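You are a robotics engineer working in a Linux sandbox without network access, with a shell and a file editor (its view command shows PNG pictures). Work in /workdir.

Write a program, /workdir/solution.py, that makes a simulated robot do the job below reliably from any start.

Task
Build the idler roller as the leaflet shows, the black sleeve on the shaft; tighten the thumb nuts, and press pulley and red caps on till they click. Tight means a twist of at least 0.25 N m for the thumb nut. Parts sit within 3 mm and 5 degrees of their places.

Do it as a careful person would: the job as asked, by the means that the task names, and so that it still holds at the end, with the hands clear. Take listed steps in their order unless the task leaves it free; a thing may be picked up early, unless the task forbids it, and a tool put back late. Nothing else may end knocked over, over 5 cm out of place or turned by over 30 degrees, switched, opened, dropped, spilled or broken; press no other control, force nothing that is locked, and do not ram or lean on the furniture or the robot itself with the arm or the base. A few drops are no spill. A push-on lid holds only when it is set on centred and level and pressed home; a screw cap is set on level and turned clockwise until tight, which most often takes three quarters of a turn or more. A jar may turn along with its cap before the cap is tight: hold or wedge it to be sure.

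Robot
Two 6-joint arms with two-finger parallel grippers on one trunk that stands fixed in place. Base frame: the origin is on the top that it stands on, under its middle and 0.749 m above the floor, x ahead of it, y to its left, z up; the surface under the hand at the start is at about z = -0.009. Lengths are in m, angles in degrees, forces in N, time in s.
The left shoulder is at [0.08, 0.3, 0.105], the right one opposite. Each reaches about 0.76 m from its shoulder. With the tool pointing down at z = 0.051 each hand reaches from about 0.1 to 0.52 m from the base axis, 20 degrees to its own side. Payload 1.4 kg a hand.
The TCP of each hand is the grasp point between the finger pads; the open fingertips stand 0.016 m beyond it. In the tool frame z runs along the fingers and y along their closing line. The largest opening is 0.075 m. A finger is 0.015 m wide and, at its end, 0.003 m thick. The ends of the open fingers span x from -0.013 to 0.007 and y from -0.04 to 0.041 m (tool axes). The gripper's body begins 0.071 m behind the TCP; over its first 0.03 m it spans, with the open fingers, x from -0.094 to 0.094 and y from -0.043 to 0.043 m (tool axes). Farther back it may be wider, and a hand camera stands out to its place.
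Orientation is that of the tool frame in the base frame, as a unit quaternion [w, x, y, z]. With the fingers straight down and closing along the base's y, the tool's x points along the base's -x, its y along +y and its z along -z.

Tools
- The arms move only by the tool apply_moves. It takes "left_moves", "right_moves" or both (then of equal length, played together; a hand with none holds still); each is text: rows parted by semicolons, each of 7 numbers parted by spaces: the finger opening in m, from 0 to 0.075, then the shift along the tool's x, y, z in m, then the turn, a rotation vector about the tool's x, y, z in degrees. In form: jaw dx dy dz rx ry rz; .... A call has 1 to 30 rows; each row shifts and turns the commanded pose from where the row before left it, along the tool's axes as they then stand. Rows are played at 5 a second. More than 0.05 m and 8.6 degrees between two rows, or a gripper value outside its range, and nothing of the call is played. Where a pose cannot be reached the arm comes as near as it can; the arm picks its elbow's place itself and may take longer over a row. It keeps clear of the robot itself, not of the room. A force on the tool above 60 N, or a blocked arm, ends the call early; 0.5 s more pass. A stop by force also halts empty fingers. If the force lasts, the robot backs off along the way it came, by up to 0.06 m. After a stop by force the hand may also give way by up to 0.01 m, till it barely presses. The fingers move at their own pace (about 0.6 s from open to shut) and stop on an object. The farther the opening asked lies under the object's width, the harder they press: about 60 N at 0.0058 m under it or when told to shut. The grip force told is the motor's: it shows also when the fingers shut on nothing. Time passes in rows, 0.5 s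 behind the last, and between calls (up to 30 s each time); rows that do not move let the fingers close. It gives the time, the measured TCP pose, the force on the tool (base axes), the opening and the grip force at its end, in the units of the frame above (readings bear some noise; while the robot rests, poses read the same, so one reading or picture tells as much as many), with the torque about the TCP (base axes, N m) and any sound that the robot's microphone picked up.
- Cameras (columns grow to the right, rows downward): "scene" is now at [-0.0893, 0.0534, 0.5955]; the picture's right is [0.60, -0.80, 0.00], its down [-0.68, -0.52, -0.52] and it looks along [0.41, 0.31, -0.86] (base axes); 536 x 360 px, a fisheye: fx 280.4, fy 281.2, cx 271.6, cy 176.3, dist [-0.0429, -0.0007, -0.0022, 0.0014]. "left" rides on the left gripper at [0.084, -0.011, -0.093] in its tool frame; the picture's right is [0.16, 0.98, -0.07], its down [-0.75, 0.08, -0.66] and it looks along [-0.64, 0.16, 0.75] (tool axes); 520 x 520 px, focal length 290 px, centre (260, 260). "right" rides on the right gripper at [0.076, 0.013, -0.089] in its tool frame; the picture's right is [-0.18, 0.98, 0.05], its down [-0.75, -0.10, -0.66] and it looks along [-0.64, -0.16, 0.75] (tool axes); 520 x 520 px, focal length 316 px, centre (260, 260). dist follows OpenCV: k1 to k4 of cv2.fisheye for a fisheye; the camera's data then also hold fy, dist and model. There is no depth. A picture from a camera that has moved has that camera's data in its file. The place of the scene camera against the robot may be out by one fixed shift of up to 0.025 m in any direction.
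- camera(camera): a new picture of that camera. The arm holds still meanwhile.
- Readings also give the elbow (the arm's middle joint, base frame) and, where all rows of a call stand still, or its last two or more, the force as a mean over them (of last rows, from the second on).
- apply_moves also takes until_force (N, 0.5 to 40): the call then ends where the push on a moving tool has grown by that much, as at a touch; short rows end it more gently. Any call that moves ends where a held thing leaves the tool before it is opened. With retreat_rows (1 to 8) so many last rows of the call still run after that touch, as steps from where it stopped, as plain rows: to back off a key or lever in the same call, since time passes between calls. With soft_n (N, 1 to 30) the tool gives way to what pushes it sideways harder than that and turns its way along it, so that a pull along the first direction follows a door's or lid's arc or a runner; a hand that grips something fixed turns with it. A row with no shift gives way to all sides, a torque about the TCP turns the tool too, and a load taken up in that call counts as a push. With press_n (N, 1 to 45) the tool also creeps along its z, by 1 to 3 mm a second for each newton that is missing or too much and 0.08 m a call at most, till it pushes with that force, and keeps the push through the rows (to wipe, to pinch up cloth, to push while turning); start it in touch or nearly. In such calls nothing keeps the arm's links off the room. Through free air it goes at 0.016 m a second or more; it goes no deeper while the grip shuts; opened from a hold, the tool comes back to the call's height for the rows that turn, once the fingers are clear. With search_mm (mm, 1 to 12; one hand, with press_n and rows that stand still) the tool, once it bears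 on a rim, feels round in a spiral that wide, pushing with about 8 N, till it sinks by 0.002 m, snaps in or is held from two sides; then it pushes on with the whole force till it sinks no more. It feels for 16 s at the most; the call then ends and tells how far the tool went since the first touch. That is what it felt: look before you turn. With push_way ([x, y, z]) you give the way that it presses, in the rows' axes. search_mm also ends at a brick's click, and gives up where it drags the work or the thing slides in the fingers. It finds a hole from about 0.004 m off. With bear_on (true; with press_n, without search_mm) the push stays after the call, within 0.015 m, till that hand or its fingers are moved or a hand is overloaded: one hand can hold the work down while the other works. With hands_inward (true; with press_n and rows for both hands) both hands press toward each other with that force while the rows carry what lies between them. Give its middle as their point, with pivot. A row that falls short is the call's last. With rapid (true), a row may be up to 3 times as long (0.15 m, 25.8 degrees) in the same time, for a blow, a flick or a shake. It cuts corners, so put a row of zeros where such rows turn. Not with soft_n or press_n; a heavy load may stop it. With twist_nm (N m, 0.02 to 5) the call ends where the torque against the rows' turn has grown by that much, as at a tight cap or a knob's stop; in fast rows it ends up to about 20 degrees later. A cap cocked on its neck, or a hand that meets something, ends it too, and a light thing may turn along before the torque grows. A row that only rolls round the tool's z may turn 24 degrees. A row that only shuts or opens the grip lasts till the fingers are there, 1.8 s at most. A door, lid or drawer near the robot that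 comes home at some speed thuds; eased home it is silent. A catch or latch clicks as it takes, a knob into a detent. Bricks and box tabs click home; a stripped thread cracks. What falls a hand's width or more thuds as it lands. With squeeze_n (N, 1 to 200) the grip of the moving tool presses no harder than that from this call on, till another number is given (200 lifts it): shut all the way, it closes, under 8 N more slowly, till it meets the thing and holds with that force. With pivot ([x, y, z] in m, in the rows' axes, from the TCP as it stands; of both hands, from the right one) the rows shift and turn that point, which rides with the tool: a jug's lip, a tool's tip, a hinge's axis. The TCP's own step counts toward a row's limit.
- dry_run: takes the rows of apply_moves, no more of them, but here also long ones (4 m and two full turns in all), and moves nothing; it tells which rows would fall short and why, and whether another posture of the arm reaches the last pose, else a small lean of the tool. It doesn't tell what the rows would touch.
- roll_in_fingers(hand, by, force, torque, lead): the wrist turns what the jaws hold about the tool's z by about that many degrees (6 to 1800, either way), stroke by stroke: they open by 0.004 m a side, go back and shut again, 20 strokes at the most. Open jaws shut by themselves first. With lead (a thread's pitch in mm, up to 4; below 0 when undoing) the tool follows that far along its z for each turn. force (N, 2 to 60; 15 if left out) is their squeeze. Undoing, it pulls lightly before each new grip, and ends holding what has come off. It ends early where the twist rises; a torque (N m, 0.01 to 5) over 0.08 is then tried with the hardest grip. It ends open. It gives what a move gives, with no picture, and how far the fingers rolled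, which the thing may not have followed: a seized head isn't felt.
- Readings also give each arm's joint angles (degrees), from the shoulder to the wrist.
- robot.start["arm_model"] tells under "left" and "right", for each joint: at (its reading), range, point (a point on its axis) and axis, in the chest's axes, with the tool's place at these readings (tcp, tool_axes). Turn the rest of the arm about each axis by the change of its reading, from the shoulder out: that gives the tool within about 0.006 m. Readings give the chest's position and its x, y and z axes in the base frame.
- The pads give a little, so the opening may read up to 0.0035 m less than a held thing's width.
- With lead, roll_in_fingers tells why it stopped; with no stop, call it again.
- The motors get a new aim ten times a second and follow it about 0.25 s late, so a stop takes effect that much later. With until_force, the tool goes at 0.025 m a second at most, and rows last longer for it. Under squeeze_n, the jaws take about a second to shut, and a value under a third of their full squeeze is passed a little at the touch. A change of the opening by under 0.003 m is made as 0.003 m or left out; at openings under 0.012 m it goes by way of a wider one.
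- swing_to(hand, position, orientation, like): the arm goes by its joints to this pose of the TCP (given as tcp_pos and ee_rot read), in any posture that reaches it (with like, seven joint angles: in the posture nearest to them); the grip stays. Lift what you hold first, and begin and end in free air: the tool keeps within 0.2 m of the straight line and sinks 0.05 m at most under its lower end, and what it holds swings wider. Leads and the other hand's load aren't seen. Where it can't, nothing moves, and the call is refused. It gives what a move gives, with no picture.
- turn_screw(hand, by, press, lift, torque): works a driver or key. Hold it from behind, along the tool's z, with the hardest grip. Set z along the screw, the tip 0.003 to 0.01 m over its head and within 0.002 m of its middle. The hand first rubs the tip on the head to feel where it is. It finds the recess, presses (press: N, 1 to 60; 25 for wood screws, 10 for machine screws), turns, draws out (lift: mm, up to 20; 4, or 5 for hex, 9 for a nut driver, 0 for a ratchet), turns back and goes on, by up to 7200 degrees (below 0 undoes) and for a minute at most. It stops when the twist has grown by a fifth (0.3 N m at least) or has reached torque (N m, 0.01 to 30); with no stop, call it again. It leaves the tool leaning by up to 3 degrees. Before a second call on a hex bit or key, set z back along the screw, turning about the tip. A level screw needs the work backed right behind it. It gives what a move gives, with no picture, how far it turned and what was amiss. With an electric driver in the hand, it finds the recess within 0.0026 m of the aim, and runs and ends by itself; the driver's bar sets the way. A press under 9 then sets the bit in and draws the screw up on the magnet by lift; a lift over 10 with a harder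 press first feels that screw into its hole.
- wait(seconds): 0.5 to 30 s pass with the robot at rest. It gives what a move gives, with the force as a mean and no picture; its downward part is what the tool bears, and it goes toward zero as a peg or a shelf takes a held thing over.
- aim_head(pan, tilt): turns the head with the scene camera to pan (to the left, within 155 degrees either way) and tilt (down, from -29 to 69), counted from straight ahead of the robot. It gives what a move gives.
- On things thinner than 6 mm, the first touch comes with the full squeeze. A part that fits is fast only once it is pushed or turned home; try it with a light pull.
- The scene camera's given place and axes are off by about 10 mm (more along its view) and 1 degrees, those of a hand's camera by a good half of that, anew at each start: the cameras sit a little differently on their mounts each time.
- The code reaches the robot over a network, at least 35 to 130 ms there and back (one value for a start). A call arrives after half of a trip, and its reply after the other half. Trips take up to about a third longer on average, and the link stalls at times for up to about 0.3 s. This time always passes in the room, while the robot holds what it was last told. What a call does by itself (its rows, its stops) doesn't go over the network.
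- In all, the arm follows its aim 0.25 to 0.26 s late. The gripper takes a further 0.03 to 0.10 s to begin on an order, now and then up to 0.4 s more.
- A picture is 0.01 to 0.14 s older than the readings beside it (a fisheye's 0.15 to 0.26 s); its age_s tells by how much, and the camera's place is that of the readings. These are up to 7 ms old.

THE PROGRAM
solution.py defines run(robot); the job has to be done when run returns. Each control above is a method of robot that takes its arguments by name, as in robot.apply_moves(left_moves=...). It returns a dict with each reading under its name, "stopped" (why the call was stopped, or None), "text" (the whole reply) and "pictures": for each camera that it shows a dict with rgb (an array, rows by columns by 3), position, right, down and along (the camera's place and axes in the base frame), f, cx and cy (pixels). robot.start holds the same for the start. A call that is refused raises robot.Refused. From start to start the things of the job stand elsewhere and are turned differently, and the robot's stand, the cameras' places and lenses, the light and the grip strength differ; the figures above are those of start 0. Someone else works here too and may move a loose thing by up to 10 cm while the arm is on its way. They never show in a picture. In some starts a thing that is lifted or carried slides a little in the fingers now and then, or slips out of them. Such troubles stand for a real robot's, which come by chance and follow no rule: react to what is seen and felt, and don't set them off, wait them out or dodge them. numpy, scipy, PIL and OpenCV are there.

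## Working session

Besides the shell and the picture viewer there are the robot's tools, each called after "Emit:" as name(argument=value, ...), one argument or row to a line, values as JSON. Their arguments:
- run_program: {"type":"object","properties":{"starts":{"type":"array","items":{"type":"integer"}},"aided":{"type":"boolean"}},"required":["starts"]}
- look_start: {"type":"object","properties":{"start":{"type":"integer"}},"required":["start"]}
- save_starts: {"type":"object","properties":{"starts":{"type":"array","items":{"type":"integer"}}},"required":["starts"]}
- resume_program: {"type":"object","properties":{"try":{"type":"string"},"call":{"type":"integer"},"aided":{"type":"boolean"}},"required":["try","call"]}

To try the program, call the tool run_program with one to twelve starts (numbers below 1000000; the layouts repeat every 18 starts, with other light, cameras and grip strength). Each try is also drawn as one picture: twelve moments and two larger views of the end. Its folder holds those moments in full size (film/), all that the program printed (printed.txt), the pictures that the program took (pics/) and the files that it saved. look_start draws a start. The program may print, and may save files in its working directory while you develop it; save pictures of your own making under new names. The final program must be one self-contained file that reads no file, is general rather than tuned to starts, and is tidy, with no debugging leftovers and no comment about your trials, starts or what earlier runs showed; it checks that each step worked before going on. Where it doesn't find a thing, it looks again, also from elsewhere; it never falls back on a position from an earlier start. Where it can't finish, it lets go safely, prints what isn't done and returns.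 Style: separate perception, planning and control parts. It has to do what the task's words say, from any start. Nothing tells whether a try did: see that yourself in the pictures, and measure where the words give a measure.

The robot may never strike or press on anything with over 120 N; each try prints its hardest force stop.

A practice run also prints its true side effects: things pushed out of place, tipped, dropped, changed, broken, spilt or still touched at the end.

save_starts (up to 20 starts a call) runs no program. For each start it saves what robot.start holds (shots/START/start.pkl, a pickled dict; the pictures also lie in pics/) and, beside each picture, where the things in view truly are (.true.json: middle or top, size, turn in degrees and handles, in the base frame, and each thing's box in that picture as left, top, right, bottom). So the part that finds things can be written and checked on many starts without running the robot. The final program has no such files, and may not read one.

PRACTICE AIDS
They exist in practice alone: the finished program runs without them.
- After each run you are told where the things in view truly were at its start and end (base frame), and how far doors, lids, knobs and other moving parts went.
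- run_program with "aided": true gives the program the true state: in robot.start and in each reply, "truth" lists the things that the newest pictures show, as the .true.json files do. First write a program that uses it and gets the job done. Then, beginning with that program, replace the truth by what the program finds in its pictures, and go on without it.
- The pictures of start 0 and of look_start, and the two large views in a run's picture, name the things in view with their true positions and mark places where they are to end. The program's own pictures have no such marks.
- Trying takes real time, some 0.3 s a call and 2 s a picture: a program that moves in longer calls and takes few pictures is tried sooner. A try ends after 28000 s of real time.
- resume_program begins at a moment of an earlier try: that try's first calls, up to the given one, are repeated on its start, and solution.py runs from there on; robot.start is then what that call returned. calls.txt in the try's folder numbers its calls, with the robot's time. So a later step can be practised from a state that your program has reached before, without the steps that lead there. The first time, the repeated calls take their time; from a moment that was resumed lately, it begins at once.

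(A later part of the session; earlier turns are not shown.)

```bash
cd /workdir && ls src dev && wc -l src/*.py && cat src/a_*.py src/c_*.py
```

```text
dev:
base0.py
bedfits.pkl
collect007.py
conv007.py
ed.py
eng0.py
fing.pkl
fitbed.py
fitbed2.py
fitfing.py
fitfing2.py
fitfing3.py
fitfing4.py
fitparts.py
harness.py
kin0.py
kinerr.py
kinerr2.py
kinpool.py
layouts.pkl
ld.py
lg.sh
lib.py
mv.py
nud.py
nuts.py
obs.pkl
off.py
show.py
sum.sh
testdet.py
testhead.py
topview.py
truehand.py
tw.py
tw2.py
views.pkl
world.py
x0.py
x1.py
x2.py
x3.py
x4.py
x4a.py
x5.py
x6.py
x7.py
x8.py
x9.py
x_dry.py

src:
a_geometry.py
b_solids.py
c_parts.py
d_vision.py
e_belief.py
f_planning.py
g_control.py
h_scene.py
i_handling.py
j_job.py
   174 src/a_geometry.py
   205 src/b_solids.py
   168 src/c_parts.py
   447 src/d_vision.py
   286 src/e_belief.py
   308 src/f_planning.py
   251 src/g_control.py
   236 src/h_scene.py
   242 src/i_handling.py
   348 src/j_job.py
  2665 total
"""Builds the idler roller with two arms, guided by the hand cameras.

Lengths are in mm and angles in degrees; poses are 4 x 4 matrices in the base frame.
The file has five parts: models, perception, planning, control and the job.
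"""
import contextlib
import functools
import itertools
import re
from collections.abc import Callable
from dataclasses import dataclass

import cv2
import numpy as np
from numpy.lib.stride_tricks import sliding_window_view
from scipy.linalg import block_diag
from scipy.spatial.distance import cdist
from scipy.spatial.transform import Rotation

cv2.setNumThreads(1)


class Trouble(Exception):
    """A step did not work."""


class NoWay(Trouble):
    """An arm cannot get to where it should go, and has not set out."""


# ======================================================================================
# Models: geometry
# ======================================================================================

X, Y, Z = np.eye(3)


def norm(v):
    return np.linalg.norm(v, axis=-1)


def unit(v):
    v = np.asarray(v, float)
    return v / np.maximum(norm(v), 1e-12)[..., None]


def rot(vector):
    """Rotation matrix of a rotation vector."""
    return cv2.Rodrigues(np.radians(np.asarray(vector, float)))[0]


def rotvec(matrix):
    return Rotation.from_matrix(matrix[:3, :3]).as_rotvec(degrees=True)


def pose(position=(0, 0, 0), matrix=np.eye(3)):
    result = np.eye(4)
    result[:3, :3], result[:3, 3] = matrix, position
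    return result


def turn(vector):
    return pose(matrix=rot(vector))


def inv(frame):
    return pose(-frame[:3, :3].T @ frame[:3, 3], frame[:3, :3].T)


def apply(frame, points):
    return np.asarray(points, float) @ frame[:3, :3].T + frame[:3, 3]


def shifted(frame, shift):
    return pose(frame[:3, 3] + shift, frame[:3, :3])


def turned(frame, vector, about=None):
    """The frame turned by a rotation vector of the base frame, about a point or itself."""
    about = frame[:3, 3] if about is None else np.asarray(about)
    return pose(about, rot(vector)) @ shifted(frame, -about)


def swing(a, b):
    """The smallest rotation vector that takes direction a to direction b."""
    axis = np.cross(a, b)
    return unit(axis) * np.degrees(np.arctan2(norm(axis), np.dot(a, b)))


def angle(a, b):
    return np.degrees(np.arccos(np.clip(unit(a) @ unit(b), -1, 1)))


def bearing(v):
    return np.degrees(np.arctan2(v[1], v[0]))


def heading(yaw):
    return rot(Z * yaw)[:, 0]


def gap(a, b):
    """Distance and angle between two poses."""
    cosine = (np.sum(a[:3, :3] * b[:3, :3]) - 1) / 2
    return norm(a[:3, 3] - b[:3, 3]), np.degrees(np.arccos(np.clip(cosine, -1, 1)))


def way_in(frame, shift):
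    """Poses on a straight way that begins this shift away from the frame and ends at it."""
    return [shifted(frame, shift * share) for share in (1, 0.3, 0)]


def line(a, b, step, turn_step=6.0):
    """Poses on the straight way from a (left out) to b."""
    shift, vector = b[:3, 3] - a[:3, 3], rotvec(b @ inv(a))
    count = max(1, int(np.ceil(max(norm(shift) / step, norm(vector) / turn_step))))
    return [shifted(turned(a, vector * k / count), shift * k / count) for k in range(1, count + 1)]


# ======================================================================================
# Models: the arms
# ======================================================================================

SIDES = {"left": 1, "right": -1}
OPPOSITE = {"left": "right", "right": "left"}
DOWN = np.diag([-1.0, 1.0, -1.0])
JOINT_LOW = np.array([-148, -88, -88, -178, -88, -118.0])
JOINT_HIGH = np.array([148, 118, 85, -2, 88, 118.0])
JOINT_AXES = (Z, Y, Y, Y, X, Z)
LINKS = ((0, 0, 0), (20, 0, 0), (0, 0, 264), (245, 0, 60), (0, 0, -74), (0, 0, 0))
WRIST_TO_TOOL = pose((-44, 0, -166.3), DOWN)


def arm_base(side):
    return np.array([60.0, 300.0 * SIDES[side], 105.0])


def link_frames(side, joints):
    frames, frame = [], pose(arm_base(side))
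    for link, axis, value in zip(LINKS, JOINT_AXES, joints):
        frame = frame @ pose(link, rot(axis * value))
        frames.append(frame)
    return frames


def forward(side, joints):
    return link_frames(side, joints)[-1] @ WRIST_TO_TOOL


def jacobian(side, joints, point):
    """Shift of a point on the hand, and turn of the hand, for a degree of each joint."""
    frames = link_frames(side, joints)
    axes = np.array([frame[:3, :3] @ axis for frame, axis in zip(frames, JOINT_AXES)])
    levers = point - np.array([frame[:3, 3] for frame in frames])
    return np.hstack([np.radians(np.cross(axes, levers)), axes]).T


def inverse(side, tools):
    """Joint angles for a tool pose, or an array of poses; not a number where out of reach."""
    x, y, z = np.moveaxis((tools @ inv(WRIST_TO_TOOL))[..., :3, 3] - arm_base(side), -1, 0)
    yaw = np.arctan2(y, x)
    a, b, c = np.moveaxis(tools[..., :3, :3] @ DOWN, (-2, -1), (0, 1))
    a, b = np.cos(yaw) * a + np.sin(yaw) * b, np.cos(yaw) * b - np.sin(yaw) * a
    pitch, lean, roll = np.arctan2(a[2], c[2]), np.arcsin(np.clip(-b[2], -1, 1)), np.arctan2(b[0], b[1])
    out = np.hypot(x, y) - LINKS[1][0] - LINKS[4][2] * np.sin(pitch)
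    up = z - LINKS[4][2] * np.cos(pitch)
    upper, fore, span = norm(LINKS[2]), norm(LINKS[3]), np.hypot(out, up)
    span = np.where((span > 50) & (span < upper + fore), span, np.nan)
    shoulder = np.arctan2(out, up) - np.arccos((upper**2 + span**2 - fore**2) / (2 * upper * span))
    elbow = (np.pi - np.arccos((upper**2 + fore**2 - span**2) / (2 * upper * fore))
             - np.arctan2(LINKS[3][0], LINKS[3][2]))
    return np.degrees(np.stack([yaw, shoulder, elbow, pitch - shoulder - elbow, lean, roll], -1))


# ======================================================================================
# Models: the hand and the parts, at their nominal size
# ======================================================================================

TIP = 15.0
FINGER_RAILS = np.array([
    [(7.0, 0.0, TIP), (8.7, 0.9, -11.2), (8.2, 3.6, -51.7), (6.2, 5.3, -63.6)],
    [(7.0, 2.8, TIP), (6.8, 7.8, -11.2), (7.3, 25.1, -51.7), (6.5, 26.0, -63.6)],
    [(-5.1, 1.2, TIP), (-26.2, 4.7, -9.0), (-49.6, 12.4, -35.0), (-79.1, 21.0, -63.0)],
    [(-5.1, 0.0, TIP), (-26.2, 0.7, -9.0), (-49.6, 2.4, -35.0), (-79.1, 6.0, -63.0)]])

PEDESTAL_X, STUD_Y, AXIS_Z, STUD_TOP = 56.8, 28.0, 35.3, 59.8
SHELL_HALF, SHAFT_HALF, HEAD, SLEEVE_HALF, PULLEY_HALF = 15.2, 83.0, 5.0, 40.0, 8.1
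EAR, ARCH, NIPPLE_TOP, NUT_HEIGHT, RED_HEIGHT = 11.6, 17.4, 25.1, 20.0, 12.6
TRAY_FLOOR, TRAY_RIM = 4.0, 14.0
LEAFLET_SIZE = (210.0, 96.0, 265.0)     # half width, half depth, height


@functools.lru_cache(maxsize=64)
def hand_shape(side, opening):
    half, way = opening / 2, SIDES[side]
    fingers = [Finger((FINGER_RAILS + half * Y) * [1, sign, 1]) for sign in (1, -1)]
    plate = Prism(rectangle(-31, 6.6, way * (half - 35.6), way * (half + 23.6)), -69.8, -63.6)
    shape = Shape(fingers + [plate, Prism(rectangle(-80, -8, -47, 47), -110, -72, spacing=20)])
    x, _, z = shape.points.T
    shape.weights *= ((x > -11) | (z > -40)) * (z > -71) * np.where(shape.sharp & (z < -55), 0.4, 1)
    return shape


def mirrored(profile):
    return profile + [(radius, -z) for radius, z in reversed(profile)]


def bed_solids():
    solids = [Prism(rectangle(-99.8, 99.8, -47.8, 47.8), 2.0, 8.7, spacing=4)]
    pedestal = ([(-38.7, 9.3), (38.7, 9.3), (38.7, AXIS_Z)] + arc((0, AXIS_Z), 11.3, 0, -180)
                + [(-38.7, AXIS_Z)])
    for x in (-PEDESTAL_X, PEDESTAL_X):
        solids.append(Prism(pedestal, x - 11.8, x + 11.8, ALONG_X, spacing=2.5))
        solids += [Lathe(rectangle(0, 2.4, AXIS_Z, STUD_TOP), pose((x, y, 0)), facets=20)
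                   for y in (-STUD_Y, STUD_Y)]
    return solids


def cap_solids():
    body = ([(38.7, 0.3), (38.7, EAR)] + arc((0, 0), ARCH, 42, 138, 10)
            + [(-38.7, EAR), (-38.7, 0.3)] + arc((0, 0), 11.4, 178.5, 1.5, 12))
    nipple = [(0, ARCH - 0.2), (2.7, ARCH - 0.2), (2.7, 24.5), (2.1, NIPPLE_TOP), (0, NIPPLE_TOP)]
    holes = [Mouth(3.25, pose((0, y, EAR - 0.25))) for y in (-STUD_Y, STUD_Y)]
    return [Prism(body, -11.8, 11.8, ALONG_X), Lathe(nipple, facets=20)] + holes


def tray_shape(length, width):
    a, b = length / 2, width / 2
    rims = [(-a, a, -b, 3 - b), (-a, a, b - 3, b), (-a, 3 - a, -b, b), (a - 3, a, -b, b)]
    return Shape([Box(-a, a, -b, b, -10, TRAY_FLOOR)] + [Box(*rim, -10, TRAY_RIM) for rim in rims])


def grasps(contact, closing, approach, width, depths, tilts, aside=0.0, awkward=0):
    """Ways to hold a part: (contact point, tool pose from that point, width, awkwardness).

    The fingertips stand a depth beyond the contact, which lies aside along the tool's x.
    """
    axes = np.array([np.cross(closing, approach), closing, approach]).T
    return [(np.array(contact, float), pose(matrix=axes @ rot(Y * tilt)) @ pose((-aside, 0, depth - TIP)),
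             width, awkward + rank + (tilt / 60)**2) for tilt in tilts for rank, depth in enumerate(depths)]


SPINS = [turn(Z * spin) for spin in range(0, 360, 10)]
HALF_TURN = [np.eye(4), turn(Z * 180)]
SPINS_AND_FLIPS = SPINS + [turn(X * 180) @ spin for spin in SPINS]
TILTS = range(-50, 51, 10)


@dataclass(eq=False)
class Kind:
    """A kind of part. Its rests are the turns it can lie in, the usual ones first."""

    name: str
    colour: str
    solids: list
    symmetries: list
    rests: list
    holds: list = ()
    count: int = 1
    usual: int = 1
    leans: tuple = (15, 15, 15)     # by how much it may lean as it is let go, and still settle in each rest
    support: float = 0.6            # least share of its contour that shows as edges
    size_doubt: float = 0.005       # share by which its apparent size misleads about its distance

    def resize(self, scale):
        self.shape = shape = Shape(self.solids, scale)
        inner = np.random.default_rng(0).uniform(shape.low, shape.high, (1500, 3))
        self.core = inner[shape.distance(inner) < -0.8][:40]
        self.grasps = np.array([pose(contact * scale) @ tool for contact, tool, _, _ in self.holds])
        self.widths = np.array([width * scale for _, _, width, _ in self.holds])
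        self.awkward = np.array([awkward for _, _, _, awkward in self.holds])
        return self

    @property
    def round(self):
        return len(self.symmetries) >= len(SPINS)

    def lying(self, rest, yaw, floor):
        """The pose of the part as it lies on a floor point."""
        matrix = rot(Z * yaw) @ rot(rest)
        points = self.shape.points @ matrix.T
        return pose(floor - np.r_[(matrix @ self.shape.middle)[:2], points[:, 2].min()], matrix)

    def reversed(self, frame):
        """The part end for end, or a shell turned over."""
        return frame @ pose(self.shape.middle, rot((Z if self is SHELL else X) * 180)) @ pose(-self.shape.middle)

    def nearest(self, frame, other):
        """Of the poses that look the same as frame, the one turned most like other."""
        same = frame @ np.array(self.symmetries)
        best = same[np.argmax(np.sum(same[:, :3, :3] * other[:3, :3], (1, 2)))]
        if self.round:
            return pose(best[:3, 3], rot(swing(other[:3, 2], best[:3, 2])) @ other[:3, :3])
        return best


BED = Kind("bed", "green", bed_solids(), HALF_TURN, [X * 0], support=0.45, size_doubt=0.0015)
SHELL = Kind(
    "shell", "bronze",
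    [Lathe(mirrored([(7.4, SHELL_HALF), (14.1, SHELL_HALF), (14.85, 14.45), (14.85, 13.3),
                     (14.1, 12.6), (11.0, 12.6)]), half=True)],
    [np.eye(4), turn(Y * 180)], [X * 90, X * -90, X * 0],
    grasps((0, 9, 0), Z, Y, 30.4, (5, 3), TILTS) + grasps((0, 11, 0), Z, -Y, 30.4, (6,), TILTS)
    + grasps((0, 2, 0), X, -Y, 22.0, (1.7,), (0,), aside=-1)
    + [hold for x in (-11, 11) for hold in grasps((x, 2.5, 0), Z, Y, 30.4, (2.5,), (-20, 0, 20), aside=1, awkward=6)]
    + [hold for y in (-1, 1) for way in (X, -X)
       for hold in grasps((0, 2, 14), way, unit([0, y, -1]), 29.5, (3,), (-5, 5), awkward=8)],
    count=4, usual=2, leans=(40, 105, 12), support=0.52)
SHAFT = Kind(
    "shaft", "grey",
    [Lathe([(0, -SHAFT_HALF), (10.2, -SHAFT_HALF), (10.9, 0.7 - SHAFT_HALF), (10.9, 4.3 - SHAFT_HALF),
            (10.2, HEAD - SHAFT_HALF), (6.95, HEAD - SHAFT_HALF), (6.95, SHAFT_HALF - 1.2),
            (5.8, SHAFT_HALF), (0, SHAFT_HALF)], spacing=3)],
    SPINS, [X * 90], [hold for way in (Y, -Y) for hold in grasps((0, 0, -3), way, X, 14.0, (6,), TILTS)],
    support=0.45, size_doubt=0.03)
SLEEVE = Kind(
    "sleeve", "grey", [Lathe(mirrored([(7.2, SLEEVE_HALF), (11.6, SLEEVE_HALF), (11.8, 39.8)]), spacing=2.5)],
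    SPINS_AND_FLIPS, [X * 90, X * 0],
    grasps((0, 0, 0), Y, X, 24.0, (6,), TILTS, aside=1) + grasps((0, 0, -20), Y, X, 24.0, (6,), TILTS, aside=1, awkward=3))
PULLEY = Kind(
    "pulley", "yellow",
    [Lathe(mirrored([(7.3, 7.3), (8.1, PULLEY_HALF), (19.8, PULLEY_HALF), (20, 7.9), (20, 6),
                     (15.3, 1.4)]), facets=56)],
    SPINS, [X * 90, X * 0], [hold for way in (Y, -Y) for hold in grasps((0, 0, 0), way, X, 40.0, (8, 4), TILTS, aside=-1)])
CAP = Kind(
    "bearing cap", "green", cap_solids(), HALF_TURN, [X * 0, Y * 90],
    grasps((0, -30, 6), X, -Z, 24.0, (4, 2), TILTS), count=2, size_doubt=0.003)
NUT = Kind(
    "thumb nut", "grey",
    [Lathe([(3.3, 0), (7.3, 0), (7.3, 10.5), (12.45, 11.1), (12.45, 19.2), (11.7, NUT_HEIGHT),
            (3.3, NUT_HEIGHT)])],
    SPINS, [X * 0, X * 90, X * 180],
    grasps((0, 0, 15.5), Y, -Z, 24.5, (4,), TILTS) + grasps((0, 0, 13), Y, Z, 24.5, (2,), (-40, 40)),
    count=4, size_doubt=0.03)
RED_CAP = Kind(
    "red cap", "red", [Lathe([(0, 0), (7, 0), (7, 9.9), (5, RED_HEIGHT), (0, RED_HEIGHT)], facets=32)],
    SPINS, [X * 0, X * 90, X * 180],
    grasps((0, 0, 6.5), Y, -Z, 14.0, (3.5, 2), TILTS) + grasps((0, 0, 5), Y, Z, 14.0, (2,), (-40, 40)),
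    count=2, support=0.7, size_doubt=0.01)
PARTS = (SHELL, SHAFT, SLEEVE, PULLEY, CAP, NUT, RED_CAP)
```

```bash
cd /workdir && cat src/f_*.py
```

```text
# ======================================================================================
# Planning
# ======================================================================================

BODY_BALLS = np.array([(-84, y, -84, 28) for y in (-33, 0, 33)]
                      + [(x, y, -84, 28) for x in (-56, -28, -4) for y in (-33, 33)]
                      + [(x, y, -95, 24) for x in (15, 45, 78) for y in (-14, 14)]
                      + [(-44, 0, -128, 40), (-44, 0, -166, 44)], float)
POLE_RADIUS, ARMS_APART, BODY_MARGIN, LOOK_HEIGHT = 60.0, 20.0, 6.0, 45.0
WIDE_OPEN, GAP_TO_TAKE, GAP_TO_LEAVE, GAP_TO_PUSH = 75.0, 11.0, 8.0, 4.0
LIGHT_PUSH, HARDEST_PUSH = 10, 51
EASY_TILT = 33.0  # of a hand that is down at the table
RESERVE = 4.0   # of reach and room, kept for a part that comes to sit a little off in the fingers
STOPOVER_COST, MOST_STOPOVERS = 4.0, 2
PARKED = np.array([0, -10, 22, -12, 0, 0.0])


@functools.lru_cache(maxsize=None)
def hand_balls(opening):
    """Centres and radii of balls that stand for the hand; those on the fingers are mere points."""
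    heights = TIP - np.r_[0:30:2.5, 30:79:8]
    finger = np.array([[np.interp(z, rail[::-1, 2], rail[::-1, k]) for k in range(3)] + [0]
                       for rail in [*FINGER_RAILS, *(FINGER_RAILS[:2] + FINGER_RAILS[:1:-1]) / 2] for z in heights])
    finger[:, 1] += opening / 2
    return np.vstack([finger, finger * [1, -1, 1, 1], BODY_BALLS])


def arm_balls(side, joints):
    shoulder, elbow, wrist = (frame[:3, 3] for frame in link_frames(side, joints)[1:4])
    links = ((wrist, elbow), (elbow, shoulder), (shoulder, arm_base(side) * [1, 1, 0]))
    return np.array([[*(a + (b - a) * share), 45] for a, b in links for share in (0, 0.2, 0.4, 0.6, 0.8)])


def joint_margin(joints):
    return np.nan_to_num(np.minimum(joints - JOINT_LOW, JOINT_HIGH - joints).min(-1), nan=-90)


def joint_path(waypoints, pace=1.0):
    """Joint angles in steps of about a row, from the first waypoint (left out) through the others."""
    path = []
    for a, b in zip(waypoints, waypoints[1:]):
        count = max(1, int(np.ceil(norm((b - a) / [4.5, 5, 6, 7, 7, 7]) / pace)))
        path += [a + (b - a) * k / count for k in range(1, count + 1)]
    return path


def eased(kind, frames, grasp, lean):
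    """A part's resting poses, each leaning by up to so much where that lets the hand stand more upright."""
    result = []
    for frame in frames:
        along = (frame @ grasp)[:3, 2]
        frame = turned(frame, unit(np.cross(along, -Z)) * np.clip(angle(along, -Z) - EASY_TILT, 0, lean), apply(frame, kind.shape.middle))
        result.append(shifted(frame, -Z * (frame[2, 3] + (kind.shape.points @ frame[2, :3]).min())))
    return np.array(result)


@dataclass
class Errand:
    """A part is to be held at these poses in turn; the wish rates the hand's poses at the last one."""

    stations: list
    sides: tuple = tuple(SIDES)
    wish: Callable = lambda tools: 0


@dataclass
class Leg:
    """Which hand takes which thing how, and where it lays it down if it cannot run the errand itself."""

    thing: Thing
    side: str
    grasp: np.ndarray
    width: float
    stopover: Errand | None


class Planner:
    """Chooses hand poses and ways that keep clear of everything known."""

    def __init__(self, belief, arms):
        self.belief, self.arms = belief, arms
        self.furniture = []     # (shape, pose over the table) of what never moves
        self.parkings = {}

    def furnish(self, furniture):
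        self.furniture = furniture
        self.parkings = {side: self.parking(side) for side in SIDES}

    def fixed_solids(self):
        return [(shape, shifted(frame, Z * self.belief.table)) for shape, frame in self.furniture]

    def room(self, balls, ignored=()):
        """The distance of each ball from all that stands on the table, where that is small."""
        points, radii = balls[..., :3], balls[..., 3]
        distance = norm(points[..., :2]) - POLE_RADIUS
        for shape, frame in [thing.solid for thing in self.belief.things if thing not in ignored] + self.fixed_solids():
            local = apply(inv(frame), points)
            near = norm(local - np.clip(local, shape.low, shape.high)) < radii + 30
            if near.any():
                distance[near] = np.minimum(distance[near], shape.distance(local[near]))
        return distance - radii

    def placed(self, side, joints, balls):
        """Balls that ride on the hand, followed by those of the arm, in the base frame."""
        return np.vstack([np.c_[apply(self.belief.tool(side, joints), balls[:, :3]), balls[:, 3]],
                          arm_balls(side, joints + self.belief.values[side, "offsets"])])

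    def clearance(self, side, joints, opening, held={}, ignored=(), others=None):
        """Least distance from anything else, for each of a list of joint angles.

        The other arm counts where it stands, or else at each of the joint angles in others.
        """
        balls = hand_balls(round(opening))
        for thing, grip in held.items():
            points = thing.kind.shape.points
            points = apply(grip.pose, points[::len(points) // 50 + 1])
            balls = np.vstack([balls, np.c_[points, np.zeros(len(points))]])
        balls = np.array([self.placed(side, each, balls)[:-7] for each in joints])
        distance = np.minimum(self.room(balls, [*held, *ignored]) - BODY_MARGIN * (balls[..., 3] > 0),
                              balls[..., 2] - balls[..., 3] - self.belief.table)
        other = self.arms[OPPOSITE[side]]
        hand = np.vstack([hand_balls(round(other.width))[:-len(BODY_BALLS):5] + [0, 0, 0, 6], BODY_BALLS])
        for each in [other.joints] if others is None else others:
            theirs = self.placed(other.side, each, hand)
            apart = (cdist(balls[..., :3].reshape(-1, 3), theirs[:, :3]) - theirs[:, 3]).min(1)
            distance = np.minimum(distance, apart.reshape(distance.shape) - balls[..., 3] - ARMS_APART)
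        return distance.min(1)

    def strain(self, side, tools, reserve=RESERVE):
        """How awkward each hand pose is for the arm; infinite where it cannot be reached."""
        joints = self.belief.rough_joints(side, tools)
        margin = joint_margin(joints)
        body = tools[..., :3, :3] @ BODY_BALLS[:, :3].T + tools[..., :3, 3:]
        from_base = np.linalg.norm(body[..., :2, :] - arm_base(side)[:2, None], axis=-2).min(-1)
        strain = ((np.maximum(12 - margin, 0) / 5)**2 + (np.maximum(170 - from_base, 0) / 25)**2
                  + (np.maximum(-45 - joints[..., 2], 0) / 8)**2 + (joints[..., 5] / 200)**2
                  + 6 * (1 + tools[..., 2, 2]))
        above = (body[..., 2, :] - BODY_BALLS[:, 3]).min(-1) - self.belief.table
        spare = np.min([margin, (from_base - 105) / 3, (joints[..., 2] + 69) / 2, above + 2], 0)
        return np.where(spare > reserve, strain, np.inf)

    def choose(self, side, ways, opening, ignored=(), extra=0, others=(), tries=60, reserve=RESERVE):
        """The cost and index of the best of some ways, each a row of hand poses.

        The other arm counts at each of the joint angles in others, or else as parked.
        """
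        others = others or [self.parkings[OPPOSITE[side]]]
        costs, best = self.strain(side, np.array(ways), reserve).mean(1) + extra, (np.inf, None)
        for index in np.argsort(costs)[:tries]:
            if costs[index] >= best[0]:
                break
            joints = [self.belief.joints(side, tool) for tool in ways[index]]
            clearance = self.clearance(side, joints, opening, ignored=ignored, others=others).min()
            if clearance > reserve - 5:
                best = min(best, (costs[index] + max(4 - clearance, 0)**2 / 4, index), key=lambda each: each[0])
        return best

    def reach(self, side, thing, errand, grasp, opening, reserve=RESERVE):
        """The cost of an errand by this grasp, and the best of the turns that leave the thing looking the same."""
        if side not in errand.sides:
            return np.inf, None
        turns = np.array(thing.kind.symmetries)
        ways = np.array(errand.stations) @ turns[:, None] @ grasp
        cost, index = self.choose(side, ways, opening, [thing], errand.wish(ways[:, -1]), tries=16, reserve=reserve)
        return cost, None if index is None else turns[index]

    def stopovers(self, kind, holds):
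        """Where a part can lie on the free table between the arms.

        Returns the poses, the strain of taking it from there by each hold, and for each
        hold the pose in which to let it go and the strain of that.
        """
        def least_strain(side, frames, grasp, width):
            balls, tools = hand_balls(round(width + GAP_TO_TAKE)), frames @ grasp
            clear = (tools[:, 2, :3] @ balls[:, :3].T + tools[:, 2, 3:] - balls[:, 3]).min(1) > 0
            strains = np.full((len(floors), len(frames)), np.inf)
            strains[:, clear] = self.strain(side, floors[:, None] @ tools[clear])
            return floors @ frames[strains.argmin(1)], strains.min(1) + 5 * (rank >= kind.usual)

        spots = np.array([(x, y, self.belief.table) for x in range(120, 481, 30) for y in range(-150, 151, 30)])
        room = self.room(np.c_[spots + Z * 5, np.full(len(spots), kind.shape.radius + 20)])
        remote = norm((spots[:, :2] - [200, 0]) * [0.4, 1]) - 4 * np.minimum(room, 25) + 1000 * (room < 0)
        floors = np.array([pose(spot, rot(Z * yaw)) for spot in spots[np.argsort(remote)[:12]] for yaw in range(0, 360, 20)])
        rows = []
        for rank, (rest, lean) in enumerate(zip(kind.rests, kind.leans)):
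            lying = kind.lying(rest, 0, np.zeros(3)) @ np.array(kind.symmetries)
            _, taking = zip(*(least_strain(side, lying, grasp, width) for side, grasp, width in holds))
            leaning, leaving = zip(*(least_strain(side, eased(kind, lying, grasp, lean), grasp, width) for side, grasp, width in holds))
            rows.append((floors @ lying[0], *(np.stack(columns, 1) for columns in (taking, leaning, leaving))))
        return [np.concatenate(column) for column in zip(*rows)]

    def first_leg(self, things, errand, stopover_cost):
        """How the cheapest way, if there is any, begins to run an errand with one of these like things."""
        kind = things[0].kind
        holds = [(side, grasp, width) for side in SIDES for grasp, width in zip(kind.grasps, kind.widths)]
        awkward = np.tile(kind.awkward, len(SIDES))

        def holding(thing, frame, hold):
            side, grasp, width = holds[hold]
            frame = shifted(frame, Z * max(0, self.belief.table - apply(frame, kind.shape.points)[:, 2].min()))
            return self.reach(side, thing, Errand(way_in(frame, Z * LOOK_HEIGHT)), grasp, width + GAP_TO_TAKE)

        ending = awkward + [self.reach(side, things[0], errand, grasp, width + GAP_TO_LEAVE)[0] for side, grasp, width in holds]
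        starting = np.array([[holding(thing, thing.pose, hold)[0] for hold in range(len(holds))] for thing in things])
        lying, taking, leaning, leaving = self.stopovers(kind, holds)
        for _ in range(300):
            to_go = ending
            for _ in range(MOST_STOPOVERS):
                onward = taking + to_go
                through = awkward + leaving + stopover_cost + onward.min(1, keepdims=True)
                to_go = np.minimum(ending, through.min(0))
            which, hold = np.unravel_index(np.argmin(starting + to_go), starting.shape)
            if not np.isfinite(starting[which, hold] + to_go[hold]):
                break
            thing, stop, direct = things[which], through[:, hold].argmin(), ending[hold] <= to_go[hold]
            if not direct and holding(thing, leaning[stop, hold], hold)[1] is None:
                leaving[stop, hold] = np.inf
            elif not direct and holding(thing, lying[stop], onward[stop].argmin())[1] is None:
                taking[stop, onward[stop].argmin()] = np.inf
            else:
                thing.pose = thing.pose @ holding(thing, thing.pose, hold)[1]
                return Leg(thing, *holds[hold], None if direct else Errand(way_in(leaning[stop, hold], Z * 25)))
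        return None

    def view(self, side, mount, point, distance, yaw=0, pitch=15):
        """A hand pose whose camera sees the point in front of the fingers; yaw is from the arm's own."""
        outward = bearing(point - arm_base(side))
        tools, extra = [], []
        for tilt, spin, ahead, share in itertools.product(range(0, 61, 5), range(-100, 101, 20), (22, 30), (1, 0.85, 1.2)):
            seen = mount[:3, 3] + rot(Y * -ahead) @ Z * distance * share
            tools.append(pose(point, rot(Z * outward) @ rot(Y * -tilt) @ rot(Z * spin) @ DOWN) @ pose(-seen))
            extra.append(((tilt - pitch) / 15)**2 + ((spin - yaw) / 30)**2 + (ahead > 22) + (share != 1))
        low = np.array(tools)[:, 2, 3] < point[2] + 0.25 * distance
        _, index = self.choose(side, [way_in(tool, Z * -20) for tool in tools], WIDE_OPEN, extra=np.where(low, np.inf, extra))
        return None if index is None else tools[index]

    def pushing(self, side, point, way, force, opening, others, run_up):
        """A hand pose whose fingertips come to stand just before a face at this point, and can push it along a way."""
        corners = np.array([(x, y * (opening / 2 + 1), TIP) for x in (-5, 7) for y in (-1, 1)])
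        tools = []
        for rise, yaw in itertools.product(range(15, 90, 5), range(0, 360, 10)):
            along = heading(bearing(way) + yaw) * np.cos(np.radians(rise)) - Z * np.sin(np.radians(rise))
            if angle(along, way) > (35 if way[2] < -0.5 else 70):
                continue
            for roll in range(0, 360, 180 if opening else 20):
                closing = rot(along * roll) @ unit(np.cross(way, along))
                axes = np.array([np.cross(closing, along), closing, along]).T
                ahead = corners @ axes.T @ way
                foremost = axes @ np.average(corners, 0, np.exp(ahead / 2))
                tools.append(pose(point - foremost - way * (ahead.max() - foremost @ way + GAP_TO_PUSH), axes))
        tools = np.array(tools)
        tools, extra = tools[np.isfinite(self.strain(side, tools))], []
        for tool, joints in zip(tools, self.belief.rough_joints(side, tools)):
            torques = force * way @ self.belief.levers(side, joints, point)
            give = torques / STIFFNESS
            extra.append(4 * np.radians(give) @ torques - 6 * tool[2, 2] if joint_margin(joints + give) > 2 else np.inf)
        ways = [[shifted(tool, Z * 5 - (20 + run_up) * way), shifted(tool, -(8 + run_up) * way), tool] for tool in tools]
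        index = self.choose(side, ways, opening, extra=np.array(extra), others=others, tries=1000)[1] if ways else None
        return None if index is None else tools[index]

    def stroke(self, side, frames, grasp):
        """The longest row of turns, clockwise, through which a hand can spin a thing at each of these poses."""
        spins = bearing(frames[0][:3, 3] - arm_base(side)) - bearing(-(frames[0] @ grasp)[:3, 0]) + np.arange(112, -113, -8)
        turns = np.array([turn(Z * spin) for spin in spins])
        able = self.strain(side, np.array(frames) @ turns[:, None] @ grasp).max(1) < 8
        rows = [list(row) for can, row in itertools.groupby(range(len(spins)), lambda index: able[index]) if can]
        return turns[max(rows, key=len, default=[])]

    def parking(self, side):
        """Joint angles at which the arm stands folded, as far out of the other's way as it can freely swing."""
        sweep = [PARKED + [SIDES[side] * yaw, 0, 0, 0, 0, 0] for yaw in range(0, 61, 10)]
        free = np.minimum.accumulate(np.minimum(self.clearance(side, sweep, WIDE_OPEN, others=()), 25))
        return sweep[np.flatnonzero(free == free[0])[-1]]

    def route(self, arm, goal, margin=20.0):
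        """A joint path to the goal angles."""
        start, opening = arm.joints, max(arm.width, arm.opening)
        at_start, at_goal = self.clearance(arm.side, [start, goal], opening, arm.held)
        if at_goal < -2 or joint_margin(goal) < 0:
            raise NoWay(f"the {arm.side} arm has no room where it should go")

        def shortfall(vias):
            path = joint_path([start, *vias, goal], 0.4)
            gone = np.cumsum(norm(np.diff([forward(arm.side, each)[:3, 3] for each in [start, *path]], axis=0)))
            wanted = np.minimum(np.minimum(at_start - 2 + 0.1 * gone, at_goal - 2 + 0.1 * (gone[-1] - gone)), margin)
            return np.max(wanted - self.clearance(arm.side, path, opening, arm.held))

        def ways():
            yield []
            for lift in (4, 8, 13, 20, 30):
                yield [each - [0, lift, 0, 0, 0, 0] for each in (start, goal)]
            random = np.random.default_rng(0)
            for _ in range(40):
                a, b = (each - [0, random.uniform(0, 20), random.uniform(-3, 8), 0, 0, 0] for each in (start, goal))
                drawn_in = random.uniform(0, 1) * np.array([0, 1, 1, 1, 1, 0])
                yield [a, a + (PARKED - a) * drawn_in, b + (PARKED - b) * drawn_in, b]

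        tried = []
        for vias in ways():
            tried.append((shortfall(vias), vias))
            if tried[-1][0] <= 0:
                break
        worst, vias = min(tried, key=lambda each: each[0])
        if worst > 10:
            raise NoWay(f"no free way for the {arm.side} arm")
        return joint_path([start, *vias, goal])
```

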